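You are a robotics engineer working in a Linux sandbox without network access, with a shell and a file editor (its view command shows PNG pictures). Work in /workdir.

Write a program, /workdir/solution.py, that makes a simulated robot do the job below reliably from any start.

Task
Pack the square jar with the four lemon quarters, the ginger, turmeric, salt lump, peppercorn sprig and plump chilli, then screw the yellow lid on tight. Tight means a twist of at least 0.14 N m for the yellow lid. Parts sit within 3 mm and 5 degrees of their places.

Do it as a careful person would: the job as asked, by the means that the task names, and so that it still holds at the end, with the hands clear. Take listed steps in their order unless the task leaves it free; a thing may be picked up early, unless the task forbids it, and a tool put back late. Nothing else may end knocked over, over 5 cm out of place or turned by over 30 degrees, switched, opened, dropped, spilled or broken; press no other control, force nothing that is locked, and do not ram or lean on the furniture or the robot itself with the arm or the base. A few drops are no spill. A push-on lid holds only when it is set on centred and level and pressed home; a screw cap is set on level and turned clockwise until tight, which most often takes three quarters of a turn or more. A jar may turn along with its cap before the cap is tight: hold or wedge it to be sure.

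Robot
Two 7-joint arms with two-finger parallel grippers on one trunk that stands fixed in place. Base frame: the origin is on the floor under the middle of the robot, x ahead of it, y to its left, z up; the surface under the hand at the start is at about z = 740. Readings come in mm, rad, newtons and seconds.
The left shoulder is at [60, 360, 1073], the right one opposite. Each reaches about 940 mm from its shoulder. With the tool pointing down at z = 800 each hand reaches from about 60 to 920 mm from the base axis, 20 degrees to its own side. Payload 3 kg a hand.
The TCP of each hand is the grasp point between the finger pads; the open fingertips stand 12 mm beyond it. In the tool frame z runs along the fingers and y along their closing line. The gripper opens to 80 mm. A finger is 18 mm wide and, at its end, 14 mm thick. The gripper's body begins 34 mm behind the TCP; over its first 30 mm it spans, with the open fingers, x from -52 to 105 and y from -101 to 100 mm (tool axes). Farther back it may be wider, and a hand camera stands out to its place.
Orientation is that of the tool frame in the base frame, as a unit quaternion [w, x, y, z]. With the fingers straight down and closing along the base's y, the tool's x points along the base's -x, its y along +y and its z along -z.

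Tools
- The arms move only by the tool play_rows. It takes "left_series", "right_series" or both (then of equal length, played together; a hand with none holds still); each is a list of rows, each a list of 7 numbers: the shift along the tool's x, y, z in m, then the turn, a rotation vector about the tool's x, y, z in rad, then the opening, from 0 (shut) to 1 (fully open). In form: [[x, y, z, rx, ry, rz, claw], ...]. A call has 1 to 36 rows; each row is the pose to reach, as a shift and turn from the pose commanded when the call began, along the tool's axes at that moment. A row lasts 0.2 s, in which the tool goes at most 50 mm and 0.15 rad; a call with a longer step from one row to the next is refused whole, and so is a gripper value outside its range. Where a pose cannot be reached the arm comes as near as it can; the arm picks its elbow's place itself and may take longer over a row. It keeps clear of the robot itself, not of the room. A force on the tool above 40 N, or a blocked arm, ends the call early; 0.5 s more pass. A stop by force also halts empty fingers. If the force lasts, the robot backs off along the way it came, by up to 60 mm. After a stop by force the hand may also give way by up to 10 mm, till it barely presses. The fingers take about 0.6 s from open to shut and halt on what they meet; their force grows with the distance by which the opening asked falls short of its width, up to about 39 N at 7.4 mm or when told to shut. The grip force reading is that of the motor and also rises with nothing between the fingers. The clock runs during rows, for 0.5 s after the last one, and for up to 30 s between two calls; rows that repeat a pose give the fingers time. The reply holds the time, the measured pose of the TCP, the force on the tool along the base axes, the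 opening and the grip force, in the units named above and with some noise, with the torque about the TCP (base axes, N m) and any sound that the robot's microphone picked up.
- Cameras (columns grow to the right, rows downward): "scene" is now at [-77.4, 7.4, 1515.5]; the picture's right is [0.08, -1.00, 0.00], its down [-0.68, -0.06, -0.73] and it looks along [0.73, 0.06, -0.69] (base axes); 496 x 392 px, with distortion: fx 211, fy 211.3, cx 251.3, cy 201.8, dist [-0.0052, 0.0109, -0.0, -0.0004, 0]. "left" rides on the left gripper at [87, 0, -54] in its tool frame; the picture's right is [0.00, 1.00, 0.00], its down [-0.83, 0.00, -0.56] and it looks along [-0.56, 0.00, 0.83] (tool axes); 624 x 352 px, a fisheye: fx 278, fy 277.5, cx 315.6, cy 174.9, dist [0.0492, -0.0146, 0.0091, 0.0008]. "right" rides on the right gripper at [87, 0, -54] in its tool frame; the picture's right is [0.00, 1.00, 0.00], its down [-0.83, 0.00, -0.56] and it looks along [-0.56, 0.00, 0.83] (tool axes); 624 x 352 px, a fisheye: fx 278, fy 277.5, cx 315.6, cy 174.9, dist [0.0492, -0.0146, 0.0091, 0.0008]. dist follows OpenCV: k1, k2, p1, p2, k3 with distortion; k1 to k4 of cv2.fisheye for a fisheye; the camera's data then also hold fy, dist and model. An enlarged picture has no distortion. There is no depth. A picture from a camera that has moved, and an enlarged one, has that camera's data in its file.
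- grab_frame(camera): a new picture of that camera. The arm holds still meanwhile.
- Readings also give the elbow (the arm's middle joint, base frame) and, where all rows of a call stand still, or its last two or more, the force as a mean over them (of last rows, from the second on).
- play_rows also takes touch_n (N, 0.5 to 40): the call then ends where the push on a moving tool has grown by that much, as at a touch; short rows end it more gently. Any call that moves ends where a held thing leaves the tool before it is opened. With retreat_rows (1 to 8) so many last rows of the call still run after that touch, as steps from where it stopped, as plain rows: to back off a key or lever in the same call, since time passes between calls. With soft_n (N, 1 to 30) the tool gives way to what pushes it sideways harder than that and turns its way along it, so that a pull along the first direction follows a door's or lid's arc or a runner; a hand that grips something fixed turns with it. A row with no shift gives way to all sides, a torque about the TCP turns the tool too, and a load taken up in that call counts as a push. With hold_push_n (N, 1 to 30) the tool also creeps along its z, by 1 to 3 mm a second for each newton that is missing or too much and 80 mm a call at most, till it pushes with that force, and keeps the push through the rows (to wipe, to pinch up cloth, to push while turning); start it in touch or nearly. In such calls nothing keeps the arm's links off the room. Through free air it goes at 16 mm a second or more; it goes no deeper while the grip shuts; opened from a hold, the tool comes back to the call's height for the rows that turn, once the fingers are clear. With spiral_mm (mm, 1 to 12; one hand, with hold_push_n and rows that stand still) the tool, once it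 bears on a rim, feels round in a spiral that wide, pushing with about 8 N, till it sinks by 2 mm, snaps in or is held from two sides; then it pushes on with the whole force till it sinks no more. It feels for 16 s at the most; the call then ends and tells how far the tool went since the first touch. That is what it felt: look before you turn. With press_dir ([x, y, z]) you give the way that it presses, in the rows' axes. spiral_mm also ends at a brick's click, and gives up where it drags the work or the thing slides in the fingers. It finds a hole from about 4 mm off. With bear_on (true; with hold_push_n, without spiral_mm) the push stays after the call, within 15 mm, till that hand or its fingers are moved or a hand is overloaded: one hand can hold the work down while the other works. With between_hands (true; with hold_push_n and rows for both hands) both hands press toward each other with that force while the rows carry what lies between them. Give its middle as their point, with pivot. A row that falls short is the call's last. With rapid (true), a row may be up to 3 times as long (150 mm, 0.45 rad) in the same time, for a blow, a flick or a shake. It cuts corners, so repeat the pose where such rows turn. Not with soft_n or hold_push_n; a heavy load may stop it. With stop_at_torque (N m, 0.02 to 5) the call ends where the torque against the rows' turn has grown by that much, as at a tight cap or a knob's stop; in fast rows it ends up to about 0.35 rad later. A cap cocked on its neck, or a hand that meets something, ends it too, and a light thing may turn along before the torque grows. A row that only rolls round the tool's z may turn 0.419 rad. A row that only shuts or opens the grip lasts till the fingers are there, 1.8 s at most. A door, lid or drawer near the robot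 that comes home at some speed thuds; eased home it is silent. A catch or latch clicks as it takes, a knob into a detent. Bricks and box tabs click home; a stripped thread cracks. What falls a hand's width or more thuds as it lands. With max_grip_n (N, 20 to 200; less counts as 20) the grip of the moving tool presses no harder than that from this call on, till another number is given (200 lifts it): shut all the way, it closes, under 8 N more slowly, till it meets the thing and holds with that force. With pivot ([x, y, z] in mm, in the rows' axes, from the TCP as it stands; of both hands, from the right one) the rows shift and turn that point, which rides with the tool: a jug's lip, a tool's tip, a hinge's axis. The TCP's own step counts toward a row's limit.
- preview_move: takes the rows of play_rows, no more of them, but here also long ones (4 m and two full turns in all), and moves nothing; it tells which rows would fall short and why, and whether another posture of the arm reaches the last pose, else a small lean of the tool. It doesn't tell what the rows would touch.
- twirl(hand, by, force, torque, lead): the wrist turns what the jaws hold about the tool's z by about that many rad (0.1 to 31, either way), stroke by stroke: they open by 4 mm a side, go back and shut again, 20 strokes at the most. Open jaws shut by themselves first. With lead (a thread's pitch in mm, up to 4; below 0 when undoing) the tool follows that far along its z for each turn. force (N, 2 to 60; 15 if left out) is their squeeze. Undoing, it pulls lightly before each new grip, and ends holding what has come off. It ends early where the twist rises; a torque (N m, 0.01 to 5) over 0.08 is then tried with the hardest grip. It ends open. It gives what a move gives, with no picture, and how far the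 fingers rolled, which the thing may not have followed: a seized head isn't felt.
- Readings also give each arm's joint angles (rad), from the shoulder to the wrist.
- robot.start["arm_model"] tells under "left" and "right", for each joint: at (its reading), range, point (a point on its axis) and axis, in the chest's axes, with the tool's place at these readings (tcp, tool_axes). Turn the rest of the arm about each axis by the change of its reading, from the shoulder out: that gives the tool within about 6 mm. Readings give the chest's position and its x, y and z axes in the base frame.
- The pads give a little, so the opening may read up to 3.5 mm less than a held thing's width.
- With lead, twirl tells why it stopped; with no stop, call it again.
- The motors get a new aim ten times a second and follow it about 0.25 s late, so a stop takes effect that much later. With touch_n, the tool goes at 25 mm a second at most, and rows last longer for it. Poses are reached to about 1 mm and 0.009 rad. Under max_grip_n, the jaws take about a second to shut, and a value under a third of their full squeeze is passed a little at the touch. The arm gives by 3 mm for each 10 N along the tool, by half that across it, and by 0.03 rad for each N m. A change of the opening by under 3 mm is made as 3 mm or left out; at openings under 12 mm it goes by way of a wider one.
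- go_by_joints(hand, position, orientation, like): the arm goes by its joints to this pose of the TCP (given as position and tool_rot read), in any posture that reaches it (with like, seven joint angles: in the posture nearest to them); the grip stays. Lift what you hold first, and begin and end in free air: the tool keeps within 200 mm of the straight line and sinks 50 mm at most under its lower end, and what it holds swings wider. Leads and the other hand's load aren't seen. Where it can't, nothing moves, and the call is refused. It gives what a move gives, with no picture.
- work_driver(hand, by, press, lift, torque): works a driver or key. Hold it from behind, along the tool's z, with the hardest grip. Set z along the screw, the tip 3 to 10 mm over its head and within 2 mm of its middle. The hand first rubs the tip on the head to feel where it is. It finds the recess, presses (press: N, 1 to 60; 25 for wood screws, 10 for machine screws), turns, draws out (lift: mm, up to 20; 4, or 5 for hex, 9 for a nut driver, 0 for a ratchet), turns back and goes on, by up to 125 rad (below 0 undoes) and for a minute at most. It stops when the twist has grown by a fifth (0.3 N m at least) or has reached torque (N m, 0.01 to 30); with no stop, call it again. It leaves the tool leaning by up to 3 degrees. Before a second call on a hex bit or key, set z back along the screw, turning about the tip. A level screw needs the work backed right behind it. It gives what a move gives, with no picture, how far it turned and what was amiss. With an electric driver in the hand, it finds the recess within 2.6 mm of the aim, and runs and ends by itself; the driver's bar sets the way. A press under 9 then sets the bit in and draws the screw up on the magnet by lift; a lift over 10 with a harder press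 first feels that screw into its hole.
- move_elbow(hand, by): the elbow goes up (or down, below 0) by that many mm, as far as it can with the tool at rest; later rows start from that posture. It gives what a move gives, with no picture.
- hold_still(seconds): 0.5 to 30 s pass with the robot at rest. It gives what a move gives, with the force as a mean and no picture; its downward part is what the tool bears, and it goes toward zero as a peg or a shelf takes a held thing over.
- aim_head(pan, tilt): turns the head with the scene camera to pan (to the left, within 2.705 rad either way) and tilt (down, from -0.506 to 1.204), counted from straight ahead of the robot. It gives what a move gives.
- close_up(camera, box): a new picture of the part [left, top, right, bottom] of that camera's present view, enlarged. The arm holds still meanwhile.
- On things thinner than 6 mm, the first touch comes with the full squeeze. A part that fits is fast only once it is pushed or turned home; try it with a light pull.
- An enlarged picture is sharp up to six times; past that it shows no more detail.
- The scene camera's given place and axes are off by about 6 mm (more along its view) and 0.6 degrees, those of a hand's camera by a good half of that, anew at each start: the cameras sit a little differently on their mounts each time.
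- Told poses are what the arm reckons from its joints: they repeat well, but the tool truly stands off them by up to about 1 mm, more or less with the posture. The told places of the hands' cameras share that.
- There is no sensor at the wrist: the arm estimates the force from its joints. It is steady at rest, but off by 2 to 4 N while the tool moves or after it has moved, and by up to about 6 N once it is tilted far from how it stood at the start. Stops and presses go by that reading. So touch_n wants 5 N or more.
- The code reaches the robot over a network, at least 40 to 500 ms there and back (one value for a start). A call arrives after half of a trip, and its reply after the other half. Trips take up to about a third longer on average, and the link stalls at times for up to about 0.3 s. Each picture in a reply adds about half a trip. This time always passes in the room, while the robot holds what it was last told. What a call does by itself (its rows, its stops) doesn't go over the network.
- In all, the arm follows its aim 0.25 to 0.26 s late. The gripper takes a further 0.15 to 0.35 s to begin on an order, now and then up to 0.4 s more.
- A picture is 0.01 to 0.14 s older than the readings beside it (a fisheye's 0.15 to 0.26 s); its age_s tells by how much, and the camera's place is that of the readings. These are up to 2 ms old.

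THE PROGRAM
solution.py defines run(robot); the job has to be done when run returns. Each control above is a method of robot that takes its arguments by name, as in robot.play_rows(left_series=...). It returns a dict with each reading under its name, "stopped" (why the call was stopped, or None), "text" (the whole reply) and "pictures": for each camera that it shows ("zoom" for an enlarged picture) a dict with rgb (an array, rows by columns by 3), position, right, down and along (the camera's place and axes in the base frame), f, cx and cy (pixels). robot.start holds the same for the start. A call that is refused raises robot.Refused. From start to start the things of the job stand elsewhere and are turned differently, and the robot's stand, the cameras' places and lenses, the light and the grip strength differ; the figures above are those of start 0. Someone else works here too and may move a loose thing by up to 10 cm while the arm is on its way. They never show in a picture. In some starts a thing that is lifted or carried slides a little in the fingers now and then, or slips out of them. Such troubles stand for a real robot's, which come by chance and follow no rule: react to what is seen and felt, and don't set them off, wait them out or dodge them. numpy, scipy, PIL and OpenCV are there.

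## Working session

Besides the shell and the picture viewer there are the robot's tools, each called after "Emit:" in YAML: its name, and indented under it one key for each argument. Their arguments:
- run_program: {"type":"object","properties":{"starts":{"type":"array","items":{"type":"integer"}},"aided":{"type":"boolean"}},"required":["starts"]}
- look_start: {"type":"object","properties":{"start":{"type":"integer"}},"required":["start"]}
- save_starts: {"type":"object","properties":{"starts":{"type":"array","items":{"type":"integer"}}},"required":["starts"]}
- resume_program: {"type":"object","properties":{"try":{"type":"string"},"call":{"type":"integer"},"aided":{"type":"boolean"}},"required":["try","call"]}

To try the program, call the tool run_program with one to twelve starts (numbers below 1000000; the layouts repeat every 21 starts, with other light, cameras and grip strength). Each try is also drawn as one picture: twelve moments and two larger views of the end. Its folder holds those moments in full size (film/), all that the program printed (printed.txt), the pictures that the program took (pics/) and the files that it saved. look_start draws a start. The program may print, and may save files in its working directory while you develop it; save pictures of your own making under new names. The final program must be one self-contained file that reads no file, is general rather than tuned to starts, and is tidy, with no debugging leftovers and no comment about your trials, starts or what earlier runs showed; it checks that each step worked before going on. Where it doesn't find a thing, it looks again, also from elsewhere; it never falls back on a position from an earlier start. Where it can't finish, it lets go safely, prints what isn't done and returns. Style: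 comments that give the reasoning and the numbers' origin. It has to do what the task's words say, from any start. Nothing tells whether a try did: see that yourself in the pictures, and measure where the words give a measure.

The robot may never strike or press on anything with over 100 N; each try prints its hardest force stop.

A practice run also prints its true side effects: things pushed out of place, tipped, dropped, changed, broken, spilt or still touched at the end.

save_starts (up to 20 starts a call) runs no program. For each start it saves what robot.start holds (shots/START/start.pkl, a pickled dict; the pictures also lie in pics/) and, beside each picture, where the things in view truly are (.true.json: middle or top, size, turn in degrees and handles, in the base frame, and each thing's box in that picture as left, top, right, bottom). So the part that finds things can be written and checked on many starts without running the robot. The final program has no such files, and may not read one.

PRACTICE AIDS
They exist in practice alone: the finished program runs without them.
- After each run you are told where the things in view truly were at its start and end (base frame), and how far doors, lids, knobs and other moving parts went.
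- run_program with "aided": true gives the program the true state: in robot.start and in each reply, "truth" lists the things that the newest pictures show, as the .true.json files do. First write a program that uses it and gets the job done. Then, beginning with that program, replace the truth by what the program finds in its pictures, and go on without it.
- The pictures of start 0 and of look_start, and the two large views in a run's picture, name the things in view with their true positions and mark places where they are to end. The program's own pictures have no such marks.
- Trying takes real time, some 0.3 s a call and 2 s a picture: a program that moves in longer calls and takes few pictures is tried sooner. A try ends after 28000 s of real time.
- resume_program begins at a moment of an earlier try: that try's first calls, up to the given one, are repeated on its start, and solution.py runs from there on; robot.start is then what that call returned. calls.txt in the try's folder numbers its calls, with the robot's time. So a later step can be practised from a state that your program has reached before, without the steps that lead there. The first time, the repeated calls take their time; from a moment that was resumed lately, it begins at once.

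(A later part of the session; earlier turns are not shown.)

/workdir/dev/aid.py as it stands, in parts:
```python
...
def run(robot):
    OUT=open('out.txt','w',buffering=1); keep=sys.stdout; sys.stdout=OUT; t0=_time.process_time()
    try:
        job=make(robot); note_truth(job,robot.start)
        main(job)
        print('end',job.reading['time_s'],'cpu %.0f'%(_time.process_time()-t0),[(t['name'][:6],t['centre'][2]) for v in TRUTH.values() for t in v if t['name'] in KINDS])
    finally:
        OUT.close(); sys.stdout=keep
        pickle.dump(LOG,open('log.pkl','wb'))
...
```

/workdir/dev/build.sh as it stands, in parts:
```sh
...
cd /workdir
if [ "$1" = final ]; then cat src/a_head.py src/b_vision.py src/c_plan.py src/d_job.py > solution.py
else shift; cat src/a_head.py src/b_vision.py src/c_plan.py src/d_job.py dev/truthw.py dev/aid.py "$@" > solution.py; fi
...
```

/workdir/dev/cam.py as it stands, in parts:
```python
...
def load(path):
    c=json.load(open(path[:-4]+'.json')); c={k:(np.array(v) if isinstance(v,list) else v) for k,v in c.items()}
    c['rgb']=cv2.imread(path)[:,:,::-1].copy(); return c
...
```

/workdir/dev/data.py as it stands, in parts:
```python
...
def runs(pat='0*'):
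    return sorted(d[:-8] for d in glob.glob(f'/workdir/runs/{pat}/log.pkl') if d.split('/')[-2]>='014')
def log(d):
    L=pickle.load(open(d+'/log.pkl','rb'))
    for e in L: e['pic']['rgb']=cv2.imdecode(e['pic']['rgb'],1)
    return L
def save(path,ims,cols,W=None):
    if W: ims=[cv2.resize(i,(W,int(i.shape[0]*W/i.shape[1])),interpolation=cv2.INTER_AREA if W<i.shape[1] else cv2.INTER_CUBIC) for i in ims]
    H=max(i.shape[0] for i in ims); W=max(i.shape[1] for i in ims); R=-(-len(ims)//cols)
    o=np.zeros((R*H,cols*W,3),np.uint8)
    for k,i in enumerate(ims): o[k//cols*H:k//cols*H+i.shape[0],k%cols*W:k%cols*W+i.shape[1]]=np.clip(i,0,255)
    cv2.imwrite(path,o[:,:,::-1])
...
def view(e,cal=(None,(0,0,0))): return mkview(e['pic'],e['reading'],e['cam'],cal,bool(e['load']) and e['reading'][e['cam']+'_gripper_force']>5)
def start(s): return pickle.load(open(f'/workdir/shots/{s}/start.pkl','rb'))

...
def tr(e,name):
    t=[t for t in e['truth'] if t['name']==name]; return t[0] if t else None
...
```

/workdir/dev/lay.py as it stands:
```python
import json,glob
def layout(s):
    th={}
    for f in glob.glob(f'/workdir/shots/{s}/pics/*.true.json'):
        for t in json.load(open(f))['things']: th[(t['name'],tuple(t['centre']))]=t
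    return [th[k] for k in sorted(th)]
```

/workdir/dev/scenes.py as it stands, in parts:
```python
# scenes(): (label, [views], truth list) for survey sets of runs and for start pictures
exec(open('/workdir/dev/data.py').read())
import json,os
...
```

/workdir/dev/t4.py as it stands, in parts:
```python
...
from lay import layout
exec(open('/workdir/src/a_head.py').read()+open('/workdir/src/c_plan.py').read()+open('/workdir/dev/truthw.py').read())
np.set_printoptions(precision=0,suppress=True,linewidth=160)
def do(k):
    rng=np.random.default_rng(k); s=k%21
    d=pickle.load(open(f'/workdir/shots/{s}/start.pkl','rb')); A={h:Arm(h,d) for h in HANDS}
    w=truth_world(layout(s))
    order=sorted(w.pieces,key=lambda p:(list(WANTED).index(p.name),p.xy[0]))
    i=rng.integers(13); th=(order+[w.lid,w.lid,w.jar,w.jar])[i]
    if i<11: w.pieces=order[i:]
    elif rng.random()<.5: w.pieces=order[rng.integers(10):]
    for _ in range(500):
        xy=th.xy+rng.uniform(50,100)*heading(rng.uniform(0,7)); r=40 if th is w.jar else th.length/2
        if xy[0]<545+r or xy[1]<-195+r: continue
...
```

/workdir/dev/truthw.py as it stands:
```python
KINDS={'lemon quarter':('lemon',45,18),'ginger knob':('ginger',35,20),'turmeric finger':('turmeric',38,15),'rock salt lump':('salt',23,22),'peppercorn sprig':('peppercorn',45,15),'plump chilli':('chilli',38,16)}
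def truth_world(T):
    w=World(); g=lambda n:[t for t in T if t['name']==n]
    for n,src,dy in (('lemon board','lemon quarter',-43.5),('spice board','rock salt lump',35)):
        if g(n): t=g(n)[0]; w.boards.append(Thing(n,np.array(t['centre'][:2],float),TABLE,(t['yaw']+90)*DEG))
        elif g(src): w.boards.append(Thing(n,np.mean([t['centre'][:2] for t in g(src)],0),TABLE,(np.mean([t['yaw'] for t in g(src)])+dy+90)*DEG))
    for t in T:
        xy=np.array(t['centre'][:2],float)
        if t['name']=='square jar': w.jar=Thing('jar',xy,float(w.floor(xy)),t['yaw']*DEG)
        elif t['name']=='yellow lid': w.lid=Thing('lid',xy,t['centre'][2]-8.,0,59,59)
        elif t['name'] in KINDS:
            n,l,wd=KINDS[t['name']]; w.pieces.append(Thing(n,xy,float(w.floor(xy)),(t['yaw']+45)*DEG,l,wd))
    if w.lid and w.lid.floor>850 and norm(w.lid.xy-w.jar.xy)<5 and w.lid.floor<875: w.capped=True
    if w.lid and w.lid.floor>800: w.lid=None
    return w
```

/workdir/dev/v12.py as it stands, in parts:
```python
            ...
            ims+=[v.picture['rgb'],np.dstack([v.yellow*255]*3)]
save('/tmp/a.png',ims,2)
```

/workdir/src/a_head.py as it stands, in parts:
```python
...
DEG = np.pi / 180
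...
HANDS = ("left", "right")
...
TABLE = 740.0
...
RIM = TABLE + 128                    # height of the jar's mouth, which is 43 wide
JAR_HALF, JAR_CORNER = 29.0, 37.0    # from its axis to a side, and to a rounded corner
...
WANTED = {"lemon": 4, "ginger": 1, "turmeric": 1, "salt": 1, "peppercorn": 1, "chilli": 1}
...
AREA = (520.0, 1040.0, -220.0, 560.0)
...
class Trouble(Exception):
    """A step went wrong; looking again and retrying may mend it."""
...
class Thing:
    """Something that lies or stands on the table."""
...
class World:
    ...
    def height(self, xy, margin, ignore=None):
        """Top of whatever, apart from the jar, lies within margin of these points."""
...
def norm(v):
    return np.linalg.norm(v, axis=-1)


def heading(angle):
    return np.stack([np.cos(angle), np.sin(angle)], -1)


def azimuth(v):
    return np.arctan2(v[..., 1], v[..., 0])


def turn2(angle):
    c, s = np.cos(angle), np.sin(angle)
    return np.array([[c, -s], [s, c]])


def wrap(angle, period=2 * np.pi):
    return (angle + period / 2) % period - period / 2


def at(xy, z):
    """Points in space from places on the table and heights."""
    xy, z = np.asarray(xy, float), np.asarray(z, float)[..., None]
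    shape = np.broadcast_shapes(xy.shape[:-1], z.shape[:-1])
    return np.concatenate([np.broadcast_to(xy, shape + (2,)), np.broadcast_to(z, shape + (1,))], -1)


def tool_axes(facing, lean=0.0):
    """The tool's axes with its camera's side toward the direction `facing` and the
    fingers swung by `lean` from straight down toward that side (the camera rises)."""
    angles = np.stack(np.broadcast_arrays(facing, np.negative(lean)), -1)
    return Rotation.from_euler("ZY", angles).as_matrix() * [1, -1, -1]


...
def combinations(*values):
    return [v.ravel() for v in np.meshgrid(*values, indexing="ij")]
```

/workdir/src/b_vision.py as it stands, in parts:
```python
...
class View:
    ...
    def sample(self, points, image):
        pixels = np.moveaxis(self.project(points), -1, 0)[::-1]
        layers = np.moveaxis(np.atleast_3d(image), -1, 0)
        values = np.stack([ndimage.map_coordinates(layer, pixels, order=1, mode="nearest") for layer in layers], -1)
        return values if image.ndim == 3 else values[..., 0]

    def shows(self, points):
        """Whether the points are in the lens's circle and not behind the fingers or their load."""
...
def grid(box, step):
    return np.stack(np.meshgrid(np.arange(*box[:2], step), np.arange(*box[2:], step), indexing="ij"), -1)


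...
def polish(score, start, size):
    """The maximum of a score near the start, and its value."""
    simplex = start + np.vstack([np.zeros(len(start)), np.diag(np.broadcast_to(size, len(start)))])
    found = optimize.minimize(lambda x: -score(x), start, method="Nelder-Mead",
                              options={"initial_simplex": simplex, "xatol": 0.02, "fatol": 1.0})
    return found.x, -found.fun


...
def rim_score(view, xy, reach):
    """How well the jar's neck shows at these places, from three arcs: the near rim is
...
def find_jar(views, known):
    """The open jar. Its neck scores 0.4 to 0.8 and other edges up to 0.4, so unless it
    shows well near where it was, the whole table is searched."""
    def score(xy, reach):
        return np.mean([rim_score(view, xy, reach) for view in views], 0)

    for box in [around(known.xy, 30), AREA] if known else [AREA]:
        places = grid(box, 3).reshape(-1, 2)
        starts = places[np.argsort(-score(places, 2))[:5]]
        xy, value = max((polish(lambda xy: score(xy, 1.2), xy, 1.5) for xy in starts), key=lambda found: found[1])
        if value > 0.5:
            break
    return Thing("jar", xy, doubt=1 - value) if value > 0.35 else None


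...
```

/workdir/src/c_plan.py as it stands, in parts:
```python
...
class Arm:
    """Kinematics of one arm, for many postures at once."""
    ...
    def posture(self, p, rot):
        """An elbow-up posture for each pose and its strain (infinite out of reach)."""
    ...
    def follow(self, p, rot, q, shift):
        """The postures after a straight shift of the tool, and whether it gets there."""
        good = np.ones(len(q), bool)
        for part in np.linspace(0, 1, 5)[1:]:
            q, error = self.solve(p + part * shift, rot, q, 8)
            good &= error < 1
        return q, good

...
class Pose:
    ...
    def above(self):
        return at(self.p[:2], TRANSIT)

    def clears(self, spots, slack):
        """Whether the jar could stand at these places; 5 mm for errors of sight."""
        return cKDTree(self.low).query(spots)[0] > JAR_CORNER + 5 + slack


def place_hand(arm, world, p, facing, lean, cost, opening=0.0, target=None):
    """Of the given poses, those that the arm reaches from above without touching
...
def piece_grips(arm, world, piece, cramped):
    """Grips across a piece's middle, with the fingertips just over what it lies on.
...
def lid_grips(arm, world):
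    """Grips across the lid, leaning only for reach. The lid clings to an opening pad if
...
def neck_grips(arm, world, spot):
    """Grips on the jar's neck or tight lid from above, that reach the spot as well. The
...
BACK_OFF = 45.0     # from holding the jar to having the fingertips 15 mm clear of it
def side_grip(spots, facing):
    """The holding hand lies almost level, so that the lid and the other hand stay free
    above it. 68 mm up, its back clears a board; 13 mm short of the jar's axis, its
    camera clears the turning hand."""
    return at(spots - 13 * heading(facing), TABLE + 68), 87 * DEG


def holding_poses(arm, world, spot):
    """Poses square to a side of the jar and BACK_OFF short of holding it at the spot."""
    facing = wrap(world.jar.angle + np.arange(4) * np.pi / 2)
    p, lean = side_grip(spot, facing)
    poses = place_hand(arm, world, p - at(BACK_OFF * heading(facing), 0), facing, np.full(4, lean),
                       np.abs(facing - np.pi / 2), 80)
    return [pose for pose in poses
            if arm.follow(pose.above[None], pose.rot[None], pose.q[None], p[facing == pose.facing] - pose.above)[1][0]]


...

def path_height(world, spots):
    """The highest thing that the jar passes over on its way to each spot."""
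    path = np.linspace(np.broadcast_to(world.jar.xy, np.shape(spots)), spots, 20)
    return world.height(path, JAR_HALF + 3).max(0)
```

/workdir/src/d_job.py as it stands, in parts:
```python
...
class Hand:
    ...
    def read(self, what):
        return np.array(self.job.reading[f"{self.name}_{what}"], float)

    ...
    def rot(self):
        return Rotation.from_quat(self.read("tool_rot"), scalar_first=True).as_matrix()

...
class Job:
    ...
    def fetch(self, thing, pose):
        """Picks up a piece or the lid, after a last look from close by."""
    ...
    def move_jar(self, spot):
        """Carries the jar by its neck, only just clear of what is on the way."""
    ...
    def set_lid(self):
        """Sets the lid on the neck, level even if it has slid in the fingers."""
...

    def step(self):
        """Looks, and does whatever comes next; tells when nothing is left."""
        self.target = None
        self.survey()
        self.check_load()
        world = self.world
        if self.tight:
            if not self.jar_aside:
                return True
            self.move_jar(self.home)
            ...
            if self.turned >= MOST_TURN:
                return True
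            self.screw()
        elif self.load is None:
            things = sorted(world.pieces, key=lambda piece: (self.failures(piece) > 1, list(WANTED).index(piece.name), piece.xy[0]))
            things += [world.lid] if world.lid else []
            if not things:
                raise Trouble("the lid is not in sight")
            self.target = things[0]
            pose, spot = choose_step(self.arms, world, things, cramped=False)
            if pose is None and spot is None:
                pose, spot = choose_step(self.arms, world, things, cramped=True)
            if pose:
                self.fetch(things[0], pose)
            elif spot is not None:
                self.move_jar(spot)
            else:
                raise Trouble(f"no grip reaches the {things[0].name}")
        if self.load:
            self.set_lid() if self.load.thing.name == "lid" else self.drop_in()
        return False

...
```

```bash
cd /workdir && export OMP_NUM_THREADS=1 OPENBLAS_NUM_THREADS=1 && cat > dev/jarset.py <<'EOF'
exec(open('/workdir/dev/data.py').read())
# groups of views of the open, standing jar: (run, kind, [entries], true xy, yaw)
def groups(pats):
    G=[]
    for pat in pats:
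        for d in runs(pat):
            L=log(d); cur=None
            for i,e in enumerate(L):
                j=tr(e,'square jar') or (e['all'].get('square jar') or [None])[0]; lid=e['all'].get('yellow lid',[None])[0]
                if i<4 or j is None or abs(j['centre'][2]-804)>1 or j['tilt']>2: cur=None; continue
                if lid and 855<lid['centre'][2]<880: cur=None; continue
                e={k:e[k] for k in ('pic','cam','reading','cal','load','station','tags')}
                xy=np.array(j['centre'][:2],float)
                if e['station'] in('front','over'):
                    if cur is None or norm(cur[3]-xy)>1.5 or any((x['cam'],x['station'])==(e['cam'],e['station']) for x in cur[2]):
                        cur=[d.split('/')[-1]+'#%d'%i,'survey',[],xy,j['yaw']]; G.append(cur)
                    cur[2].append(e)
                else:
                    cur=None
                    if e['tags'][1] not in('fetch','screw'): G.append([d.split('/')[-1]+'#%d'%i,'close',[e],xy,j['yaw']])
    return G
if __name__=='__main__':
    G=[g for g in groups(['039*'])]
    H=groups(['033*','038*']); rng=np.random.default_rng(0)
    H=[g for g in H if not(g[0].startswith('038_start1090') and int(g[0].split('#')[1])>56)]
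    H=[g for g in H if rng.random()<.25 or 'start50' in g[0] or 'start1016' in g[0] or g[3][0]<700]
    G+=H; print(Counter((g[1],len(g[2])) for g in G)); pickle.dump(G,open('/tmp/jarset.pkl','wb'))
EOF
python dev/jarset.py; cat > /tmp/t.py <<'EOF'
exec(open('/workdir/dev/data.py').read())
G=pickle.load(open('/tmp/jarset.pkl','rb'))
R=[]
for g in G:
    for e in g[2]:
        v=view(e,e['cal']); 
        if not v.shows(at(g[3],RIM)): continue
        xy,s=polish(lambda xy:rim_score(v,xy,1.2),g[3],1.0)
        t=azimuth(v.position[:2]-g[3]); gr=np.arange(-45,45,.5); P=np.stack(np.meshgrid(gr,gr,indexing='ij'),-1)@turn2(t).T
        im=v.sample(at(g[3]+P,RIM),v.picture['rgb'].astype(np.float32))
        slant=np.degrees(np.arctan2(norm(v.position[:2]-g[3]),v.position[2]-RIM))
        im=np.ascontiguousarray(np.clip(im*1.3,0,255).astype(np.uint8)); cv2.putText(im,'%.2f %.0f e%.1f'%(s,slant,norm(xy-g[3])),(2,12),0,.4,(255,0,0))
        R.append((s,g[1],norm(xy-g[3]),im,slant))
for k in('survey','close'):
    a=np.array([(r[0],r[2],r[4]) for r in R if r[1]==k]); print(k,len(a),np.percentile(a,[1,5,25,50,75,95,99],axis=0).T)
R.sort(key=lambda r:r[0])
S=[r[3] for r in R if r[1]=='survey']; C=[r[3] for r in R if r[1]=='close']
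save('/tmp/a.png',S[:240:10]+S[300::120][:8]+C[:48:3],8)
EOF
python /tmp/t.py
```

```text
Counter({('close', 1): 406, ('survey', 4): 145, ('survey', 2): 94})
survey 738 [[ 0.21  0.33  0.45  0.54  0.63  0.76  0.8 ]
 [ 0.18  0.39  0.97  1.48  2.14  3.12  4.34]
 [20.88 25.32 34.53 46.61 49.55 53.79 57.58]]
close 400 [[ 0.28  0.47  0.59  0.64  0.72  0.82  0.86]
 [ 0.1   0.24  0.7   1.05  1.46  2.2   2.81]
 [28.57 29.37 34.82 53.72 55.32 56.51 57.26]]
```

View /tmp/a.png

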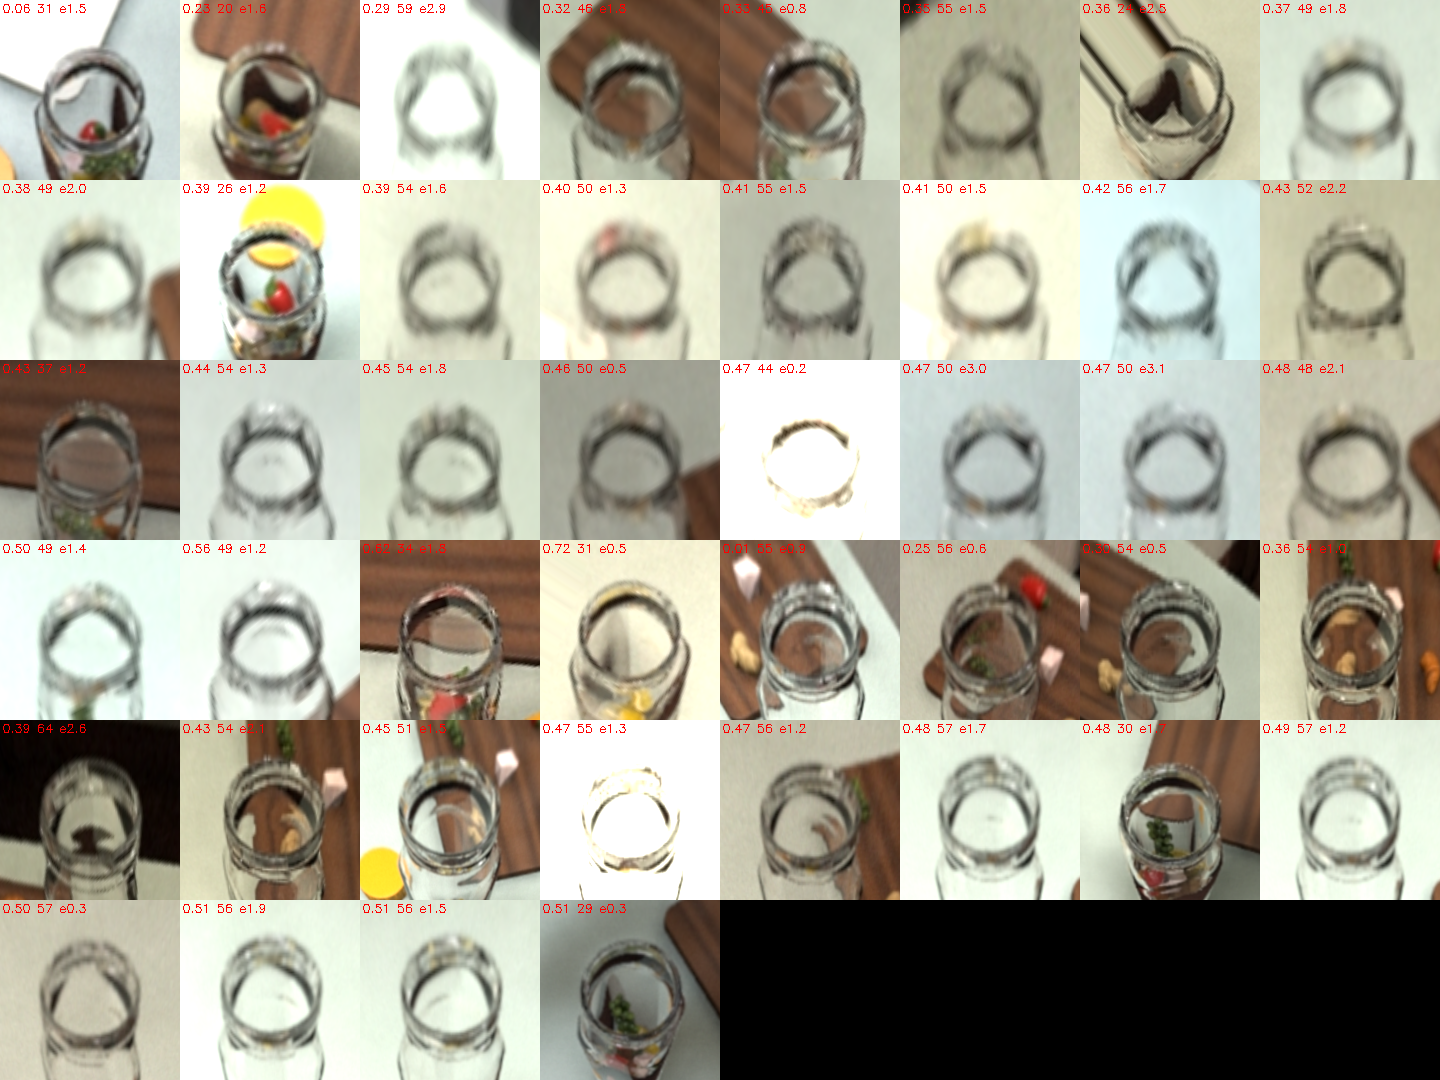

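```bash
cd /workdir && export OMP_NUM_THREADS=1 OPENBLAS_NUM_THREADS=1 && cat > dev/jev.py <<'EOF'
exec(open('/workdir/dev/data.py').read())
import sys
from multiprocessing import Pool
G=pickle.load(open('/tmp/jarset.pkl','rb'))
S=[g for g in G if g[1]=='survey' and len(g[2])==4 and g[2][0]['station']=='front']
S2=[[g[0],g[1],g[2][:2],*g[3:]] for g in G if g[1]=='survey' and len(g[2])>1 and g[2][0]['station']=='front'==g[2][1]['station']]
C=[g for g in G if g[1]=='close']
def busy(v):
    g=ndimage.gaussian_gradient_magnitude(v.grey,0.8)
    return np.tanh(ndimage.gaussian_filter(g,1.0)/0.05)
def feats(v,xy):
    if not hasattr(v,'b'): v.b=busy(v); v.bh=np.tanh((ndimage.grey_closing(v.grey,size=(7,7))-v.grey)/0.25)
    ring=heading(np.arange(16)*np.pi/8); out=[]
    for img in (v.b,v.bh):
        for r,z in ((24,RIM),(24,RIM-12),(28,RIM-25),(28,RIM-70),(24,TABLE+10)):
            P=at(xy[...,None,:]+r*ring,z); out.append((v.sample(P,img)*v.shows(P)).mean(-1))
    toward=azimuth(v.position[:2]-xy)[...,None]
    P=at(xy[...,None,:]+34*heading(toward+np.pi+np.linspace(-1.5,1.5,12)),RIM); out.append(v.sample(P,v.b).mean(-1))
    return np.stack([rim_score(v,xy,1.2)]+out,-1)
def do(g):
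    vs=[view(e,e['cal']) for e in g[2]]
    score=lambda xy,r:np.mean([rim_score(v,xy,r) for v in vs],0)
    places=grid(AREA,3).reshape(-1,2); s=score(places,2); out=[]
    xy,_=polish(lambda xy:score(xy,1.2),g[3],1.5); out.append(xy)
    far=norm(places-g[3])>8
    b=np.mean([feats(v,places[::5])[:,1:3].mean(-1) for v in vs],0)
    for k in range(6):
        i=np.argmax(np.where(far,s,-9)); far&=norm(places-places[i])>12
        xy,_=polish(lambda xy:score(xy,1.2),places[i],1.5)
        if norm(xy-g[3])>6: out.append(xy)
    p=places[::5]; far=norm(p-g[3])>25
    for k in range(2):
        i=np.argmax(np.where(far,b,-9)); far&=norm(p-p[i])>25
        xy,_=polish(lambda xy:score(xy,1.2),p[i],3)
        if norm(xy-g[3])>6: out.append(xy)
    out=np.array(out)
    return g[0],norm(out-g[3]),np.array([feats(v,out) for v in vs]),np.array([v.shows(at(out,RIM)) for v in vs])
if __name__=='__main__':
    with Pool(2) as p: R={k:p.map(do,s,4) for k,s in(('four',S),('two',S2),('close',C[::2]))}
    pickle.dump(R,open('/tmp/jev.pkl','wb'))
EOF
time python dev/jev.py; cat > /tmp/t.py <<'EOF'
import pickle,numpy as np
np.set_printoptions(precision=2,suppress=True,linewidth=170)
R=pickle.load(open('/tmp/jev.pkl','rb'))
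for k,rs in R.items():
    T=np.array([r[2].mean(0)[0] for r in rs]); F=np.vstack([r[2].mean(0)[1:][r[1][1:]>20] for r in rs])
    print(k,len(rs)); print(np.percentile(T,[0,2,50],axis=0)); print(np.percentile(F,[50,98,100],axis=0))
    print('beaten',[(r[0],r[2].mean(0)[0,0].round(2),r[2].mean(0)[1:,0].max().round(2),r[1][1+r[2].mean(0)[1:,0].argmax()].round()) for r in rs if r[2].mean(0)[1:,0].max()>r[2].mean(0)[0,0]])
EOF
python /tmp/t.py
```

```text
Still running in the background as job /tmp/bash_jobs.1000/f294c241ca2f (pid 8977).
```

```bash
cat /tmp/bash_jobs.1000/f294c241ca2f/stdout /tmp/bash_jobs.1000/f294c241ca2f/stderr | sed 's/np.float64//g'
```

```text
four 144
[[0.2  0.52 0.57 0.48 0.6  0.75 0.29 0.42 0.2  0.25 0.32 0.07]
 [0.27 0.7  0.71 0.56 0.64 0.79 0.33 0.46 0.23 0.27 0.35 0.09]
 [0.46 0.94 0.95 0.76 0.77 0.89 0.56 0.69 0.35 0.36 0.48 0.24]]
[[0.09 0.54 0.54 0.53 0.54 0.53 0.17 0.18 0.16 0.17 0.17 0.48]
 [0.13 0.71 0.7  0.69 0.72 0.73 0.33 0.33 0.3  0.3  0.28 0.63]
 [0.16 0.78 0.76 0.74 0.79 0.84 0.37 0.38 0.37 0.38 0.35 0.69]]
beaten []
two 238
[[0.18 0.68 0.72 0.41 0.55 0.77 0.4  0.42 0.12 0.19 0.32 0.06]
 [0.27 0.78 0.79 0.43 0.57 0.8  0.46 0.46 0.15 0.2  0.33 0.08]
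 [0.46 0.93 0.95 0.67 0.72 0.93 0.64 0.7  0.25 0.3  0.53 0.15]]
[[0.13 0.61 0.59 0.55 0.52 0.45 0.2  0.2  0.17 0.16 0.13 0.52]
 [0.18 0.82 0.81 0.77 0.77 0.73 0.42 0.42 0.34 0.31 0.29 0.7 ]
 [0.24 0.87 0.88 0.85 0.87 0.85 0.49 0.5  0.48 0.41 0.45 0.79]]
beaten []
close 203
[[0.22 0.47 0.41 0.2  0.   0.   0.23 0.17 0.05 0.   0.   0.01]
 [0.35 0.87 0.7  0.37 0.32 0.   0.39 0.33 0.08 0.07 0.   0.04]
 [0.65 0.95 0.9  0.66 0.69 0.79 0.7  0.54 0.22 0.29 0.25 0.11]]
[[0.2  0.59 0.58 0.47 0.46 0.36 0.2  0.19 0.15 0.13 0.09 0.53]
 [0.33 0.9  0.89 0.84 0.78 0.75 0.47 0.46 0.39 0.35 0.32 0.82]
 [0.42 0.95 0.98 0.89 0.93 0.85 0.61 0.65 0.6  0.53 0.48 0.93]]
beaten [('039_start63#35', np.float32(0.22), np.float32(0.28), (50.0)), ('039_start67#13', np.float32(0.3), np.float32(0.32), (47.0))]

real	14m50.441s
user	26m53.868s
sys	1m49.139s
```

```bash
cd /workdir && export OMP_NUM_THREADS=1 OPENBLAS_NUM_THREADS=1 && python - <<'EOF'
def sub(p,pairs):
    s=open(p).read()
    for a,b in pairs:
        assert s.count(a)==1,(p,a,s.count(a))
        s=s.replace(a,b)
    open(p,'w').write(s)
sub('src/b_vision.py',[
('''    """The open jar. Its neck scores 0.4 to 0.8 and other edges up to 0.4, so unless it
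    shows well near where it was, the whole table is searched."""
''','''    """The open jar. Its neck scores from 0.2, against wood, to 0.8. Other edges score up
    to 0.4 in one view, and less in the mean of several; unless the jar does better than
    that near where it was, the whole table is searched."""
'''),
("        if value > 0.5:\n            break\n    return Thing(\"jar\", xy, doubt=1 - value) if value > 0.35 else None",
 "        if value > 0.45 / np.sqrt(len(views)):\n            break\n    return Thing(\"jar\", xy, doubt=1 - value) if value > 0.17 else None"),
])
s=open('src/c_plan.py').read()
a=s.index("def holding_poses("); b=s.index("def path_height(")
s=s[:a]+'''def holding_facings(jar):
    """Toward the sides of the jar that the right arm can get at, and how far askew. Up
    to 14 degrees the jar fits between the open fingers, which then square it up."""
    side, skew = combinations(jar.angle + np.arange(4) * np.pi / 2, np.array([0, -7, -14]) * DEG)
    facing = wrap(side + skew)
    fit = np.abs(facing - 60 * DEG) < 65 * DEG
    return facing[fit], np.abs(skew[fit])


def holding_poses(arm, world, spot):
    """Poses that are BACK_OFF short of holding the jar at the spot."""
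    facing, skew = holding_facings(world.jar)
    p, lean = side_grip(spot, facing)
    poses = place_hand(arm, world, p - at(BACK_OFF * heading(facing), 0), facing, np.full(len(facing), lean),
                       np.abs(facing - np.pi / 2) + skew / (5 * DEG), 80)
    return [pose for pose in poses
            if arm.follow(pose.above[None], pose.rot[None], pose.q[None], p[facing == pose.facing] - pose.above)[1][0]]


def grips_by_spot(arms, world, things, spots, slack, cramped):
    """For each thing in turn its grips, each with the spots at which the jar would be
    out of the way and could then be filled or closed, even if it stood `slack` off."""
    def reaches(arm, p, facing, lean):
        p = p + at((12 + slack) * heading(azimuth(spots - arm.shoulder)), 0)     # 12 mm to spare
        return arm.posture(p, tool_axes(np.broadcast_to(facing, len(p)), lean))[1] < 2

    left, right = arms["left"], arms["right"]
    fills = {arm: reaches(arm, at(spots, RIM + 20), azimuth(arm.shoulder - spots), -50 * DEG) for arm in (left, right)}
    for thing in things:
        if thing is world.lid:
            closes = reaches(left, at(spots, RIM), azimuth(left.shoulder - spots), 0)
            closes &= np.any([reaches(right, side_grip(spots, facing)[0], facing, 87 * DEG)
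                              for facing in holding_facings(world.jar)[0]], 0)
            options = [(pose, closes) for pose in lid_grips(left, world)]
        else:
            options = [(pose, fills[arm]) for arm in fills for pose in piece_grips(arm, world, thing, cramped)]
        yield [(pose, usable & pose.clears(spots, slack)) for pose, usable in options]


def choose_grip(arms, world, thing, cramped):
    """The best grip on a thing with the jar where it stands, if there is one."""
    if thing is world.lid and not holding_poses(arms["right"], world, world.jar.xy):
        return None
    options, = grips_by_spot(arms, world, [thing], world.jar.xy[None], 0, cramped)
    return min((pose for pose, free in options if free[0]), key=lambda pose: pose.cost, default=None)


def choose_spot(arms, world, things, cramped):
    """A new spot for a jar that is in the way of the first thing, or out of reach. It
    serves as many of the things, in their order, as any spot does, and is near and
    over clear table if it can be."""
    slack = 3.0      # how exactly the jar is set down and seen again
    spots = np.stack(combinations(np.arange(600.0, 880, 8), np.arange(-60.0, 400, 8)), -1)
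    spots = spots[world.height(spots, JAR_CORNER + 8) == TABLE]
    served, going = np.zeros(len(spots)), np.ones(len(spots), bool)
    for options in grips_by_spot(arms, world, things, spots, slack, cramped):
        going &= np.any([free for _, free in options] + [np.zeros_like(going)], 0)
        served += going
    order = np.argsort(norm(spots - world.jar.xy) + 20 * (path_height(world, spots) - TABLE) - 100 * served)
    for spot in spots[order[served[order] > 0][:120]]:
        nearby = spot + slack * heading(np.arange(4) * np.pi / 2) if things[0] is world.lid else []
        if (all(holding_poses(arms["right"], world, xy) for xy in nearby)
                and any(neck_grips(arm, world, spot) for arm in arms.values())):
            return spot
    return None


'''+s[b:]
s=s.replace("return world.height(path, JAR_HALF + 3).max(0)","return world.height(path, JAR_CORNER).max(0)")
open('src/c_plan.py','w').write(s)
s=open('src/d_job.py').read()
a=s.index("            self.target = things[0]\n"); b=s.index("        if self.load:\n            self.set_lid()")
s=s[:a]+"            self.go_for(things)\n"+s[b:]
s=s.replace('''    def step(self):
''','''    def go_for(self, things):
        """Picks up the first of these things, or else makes room for that."""
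        self.target = things[0]
        for cramped in (False, True):
            if pose := choose_grip(self.arms, self.world, things[0], cramped):
                return self.fetch(things[0], pose)
            if (spot := choose_spot(self.arms, self.world, things, cramped)) is not None:
                return self.move_jar(spot)
        raise Trouble(f"no grip reaches the {things[0].name}")

    def step(self):
''')
open('src/d_job.py','w').write(s)
EOF
cat > dev/t5.py <<'EOF'
import pickle,time,sys
from multiprocessing import Pool
sys.path.insert(0,'/workdir/dev')
from lay import layout
exec(open('/workdir/src/a_head.py').read()+open('/workdir/src/c_plan.py').read()+open('/workdir/dev/truthw.py').read())
np.set_printoptions(precision=0,suppress=True,linewidth=160)
def choose_step(A,w,things,c):
    p=choose_grip(A,w,things[0],c); return p,(None if p else choose_spot(A,w,things,c))
def do(s):
    t0=time.process_time()
    d=pickle.load(open(f'/workdir/shots/{s}/start.pkl','rb')); A={h:Arm(h,d) for h in HANDS}
    w=truth_world(layout(s)); out=['%d %s %.0f:'%(s,w.jar.xy,w.jar.angle/DEG)]
    for _ in range(16):
        things=sorted(w.pieces,key=lambda p:(list(WANTED).index(p.name),p.xy[0]))+[w.lid]
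        pose,spot=choose_step(A,w,things,False); t=things[0]
        if not pose and spot is None: pose,spot=choose_step(A,w,things,True); out.append('cramped')
        if spot is not None: out.append('JAR%s+%d'%(spot,path_height(w,spot)-TABLE)); w.jar.xy=spot; continue
        out.append(t.name[0] if pose else 'FAIL')
        if t is w.lid:
            out.append('lean %.0f hold %s'%(pose.lean/DEG,[round(p.facing/DEG) for p in holding_poses(A['right'],w,w.jar.xy)])); break
        w.pieces=[p for p in w.pieces if p is not t]
    return ' '.join(out)+' cpu %.0f'%(time.process_time()-t0)
if __name__=='__main__':
    with Pool(2) as p: print('\n'.join(p.map(do,range(21),1)))
EOF
python dev/t5.py
```

```text
0 [752. 125.] -89: l l l l g t s p c l lean 0 hold [91, 84, 77] cpu 3
1 [808.  74.] -70: l l l l g t s JAR[800.  92.]+0 p c JAR[808. 108.]+0 l lean 0 hold [20, 13, 6] cpu 10
2 [825. 120.] -107: l l l l g t s p c JAR[808. 124.]+0 l lean 0 hold [73, 66, 59] cpu 5
3 [763. 105.] -70: l l l l g t s p c l lean 0 hold [20, 13] cpu 2
4 [750. 123.] -96: l l l l g t s p c l lean -12 hold [84, 77, 70] cpu 3
5 [774. 111.] -91: l l l l g t s p c l lean 0 hold [89, 82, 75] cpu 2
6 [795. 125.] -102: l l l l g t s p c l lean 0 hold [78, 71, 64] cpu 2
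7 [776. 138.] -83: l l l l g t s p c l lean 0 hold [83] cpu 2
8 [797. 115.] -68: l l l l g t s p c JAR[800. 108.]+0 l lean -12 hold [22] cpu 3
9 [776.  99.] -121: l l l l g t s p c l lean 0 hold [59, 52, 45] cpu 1
10 [769. 114.] -79: l l l l g t s p c l lean 0 hold [87] cpu 2
11 [830. 101.] -112: l l l l g t s p c JAR[808. 108.]+0 l lean 0 hold [68] cpu 5
12 [804. 135.] -114: l l l l g t s p c l lean 0 hold [66, 59, 52] cpu 3
13 [742.  93.] -86: l l l l g t s JAR[744. 108.]+0 p c l lean 0 hold [94, 87, 80] cpu 5
14 [798. 123.] -94: l l l l g t s p c l lean 0 hold [79, 72] cpu 2
15 [807. 104.] -102: l l l l g t s JAR[808. 124.]+0 p c l lean 0 hold [71, 64] cpu 5
16 [773. 101.] -100: l l l l g t s p c l lean -24 hold [80, 73, 66] cpu 2
17 [777.  89.] -80: l l l l g t s JAR[760. 100.]+0 p c l lean 0 hold [93, 86] cpu 4
18 [794. 133.] -79: l l l l g t s p c JAR[808. 116.]+0 l lean 0 hold [11] cpu 5
19 [801. 110.] -90: l l l l g t s JAR[816. 124.]+0 p c JAR[800. 124.]+0 l lean 0 hold [76] cpu 6
20 [745.  89.] -86: l l l l g t s p c l lean 0 hold [94, 87, 80] cpu 2
```

```bash
cd /workdir && ls && wc -l src/*.py && cat dev/build.sh && cat dev/sum.sh && cat src/a_head.py
```

```text
dev
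pics
runs
shots
solution.py
src
start0
tab.py
tab2.py
  137 src/a_head.py
  341 src/b_vision.py
  301 src/c_plan.py
  469 src/d_job.py
 1248 total
#!/bin/bash
# build.sh dev [extra files] | final
cd /workdir
if [ "$1" = final ]; then cat src/a_head.py src/b_vision.py src/c_plan.py src/d_job.py > solution.py
else shift; cat src/a_head.py src/b_vision.py src/c_plan.py src/d_job.py dev/truthw.py dev/aid.py "$@" > solution.py; fi
python -c "import ast;ast.parse(open('solution.py').read())"; python -m pyflakes solution.py 2>/dev/null; wc -l solution.py
#!/bin/bash
# one-paragraph digest of each run of a batch
for d in /workdir/runs/$1_*; do echo "== $(basename $d): $(grep -E '#[0-9]+ (move_jar|screw|fetch|put_back)' $d/out.txt | sed -E 's/^\[[0-9]+\] #[0-9]+ //; s/fetch (...).*/\1/; s/move_jar/MJ/; s/ +/ /g' | tr '\n' ' ' | sed 's/lem /l/g') | $(grep '   turned' $d/out.txt | tail -1 | cut -c4-26) | $(grep 'held lid' $d/out.txt | cut -c10-| tr '\n' ' ') $(grep '  seat' $d/out.txt | tr -s ' '| tr '\n' ' ')"
grep -E "Trouble|BELIEVED|!!!|Not done|heard|moved (square|lemon|ginger|turm|rock|plump|spice)|lemon at" $d/out.txt | cut -c1-170 | uniq | head -${2:-14}; done
"""Pack a square jar with nine pieces of fruit and spice and screw its lid on.

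The pieces are as long as the jar's mouth is wide, so each is gripped with the hand
leaning one way and let go with it leaning the other: it enters end first. The hand
is 200 mm wide and the jar is taller than the fingers are long, so the jar is set
aside where it is in the way, and put back at the end. One hand holds the jar while
the other turns the lid. Lengths are in mm and angles in rad, in the base frame.
"""
from collections import Counter
from contextlib import suppress
from dataclasses import dataclass, field
from functools import cached_property

import cv2
import numpy as np
from scipy import ndimage, optimize
from scipy.spatial import cKDTree
from scipy.spatial.transform import Rotation

DEG = np.pi / 180
UP = np.array([0.0, 0.0, 1.0])
HANDS = ("left", "right")

# Sizes of the things, measured in pictures from the hand cameras.
TABLE = 740.0
BOARD_HALF, BOARD_THICK = np.array([110.0, 85.0]), 10.0
RIM = TABLE + 128                    # height of the jar's mouth, which is 43 wide
JAR_HALF, JAR_CORNER = 29.0, 37.0    # from its axis to a side, and to a rounded corner
LID_RADIUS, LID_HEIGHT = 28.6, 16.0
SEATED, CAPPED = RIM - 9, RIM - 11   # the lid's lower edge, resting on the thread and half on
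PITCH = 3.6                          # of the thread, which is a little over one turn long
PIECE_HEIGHT = 19.0                  # the tallest; the flattest is 15
SIZES = {"lemon": (45, 18), "ginger": (35, 20), "turmeric": (38, 15), "salt": (23, 22),
         "peppercorn": (45, 15), "chilli": (38, 16)}
WANTED = {"lemon": 4, "ginger": 1, "turmeric": 1, "salt": 1, "peppercorn": 1, "chilli": 1}

# The part of the table that is searched: all of it that an arm can reach.
AREA = (520.0, 1040.0, -220.0, 560.0)
TABLE_CORNER = np.array([542.0, -197.0])    # the near right one, and 7 for the robot's stand
# From this height the hand, and what it holds, passes over the jar even where a
# move by joints sags.
TRANSIT = RIM + 95


class Trouble(Exception):
    """A step went wrong; looking again and retrying may mend it."""


@dataclass
class Thing:
    """Something that lies or stands on the table."""
    name: str
    xy: np.ndarray
    floor: float = TABLE     # height of what it rests on
    angle: float = 0.0       # direction of its long axis, or of a side
    length: float = 0.0
    width: float = 0.0
    doubt: float = 0.0       # ranks the sightings of one thing


@dataclass
class World:
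    """What was last seen on the table."""
    jar: Thing = None
    lid: Thing = None        # while it lies on the table
    capped: bool = False     # the lid is on the jar
    pieces: list = field(default_factory=list)
    boards: list = field(default_factory=list)

    def board_gap(self, xy):
        """Distance to the nearest board's edge, below zero on a board."""
        gap = np.full(np.shape(xy)[:-1], 1e3)
        for board in self.boards:
            out = np.abs((xy - board.xy) @ turn2(board.angle)) - BOARD_HALF
            gap = np.minimum(gap, norm(np.maximum(out, 0)) + np.minimum(out.max(-1), 0))
        return gap

    def floor(self, xy, margin=0.0):
        return TABLE + BOARD_THICK * (self.board_gap(xy) < margin)

    def height(self, xy, margin, ignore=None):
        """Top of whatever, apart from the jar, lies within margin of these points."""
        top = self.floor(xy, margin)
        for thing in self.pieces + [self.lid]:
            if thing is None or thing is ignore:
                continue
            local = np.abs((xy - thing.xy) @ turn2(thing.angle))
            local[..., 0] = np.maximum(local[..., 0] - (thing.length - thing.width) / 2, 0)
            tall = LID_HEIGHT if thing is self.lid else PIECE_HEIGHT
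            near = norm(local) < thing.width / 2 + margin
            top = np.where(near, np.maximum(top, thing.floor + tall), top)
        return top


def norm(v):
    return np.linalg.norm(v, axis=-1)


def heading(angle):
    return np.stack([np.cos(angle), np.sin(angle)], -1)


def azimuth(v):
    return np.arctan2(v[..., 1], v[..., 0])


def turn2(angle):
    c, s = np.cos(angle), np.sin(angle)
    return np.array([[c, -s], [s, c]])


def wrap(angle, period=2 * np.pi):
    return (angle + period / 2) % period - period / 2


def at(xy, z):
    """Points in space from places on the table and heights."""
    xy, z = np.asarray(xy, float), np.asarray(z, float)[..., None]
    shape = np.broadcast_shapes(xy.shape[:-1], z.shape[:-1])
    return np.concatenate([np.broadcast_to(xy, shape + (2,)), np.broadcast_to(z, shape + (1,))], -1)


def tool_axes(facing, lean=0.0):
    """The tool's axes with its camera's side toward the direction `facing` and the
    fingers swung by `lean` from straight down toward that side (the camera rises)."""
    angles = np.stack(np.broadcast_arrays(facing, np.negative(lean)), -1)
    return Rotation.from_euler("ZY", angles).as_matrix() * [1, -1, -1]


def tip_drop(lean):
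    """How far a fingertip's lowest corner is under the TCP (12 beyond it, 18 wide)."""
    return 12 * np.cos(lean) + 9 * np.abs(np.sin(lean))


def combinations(*values):
    return [v.ravel() for v in np.meshgrid(*values, indexing="ij")]
```

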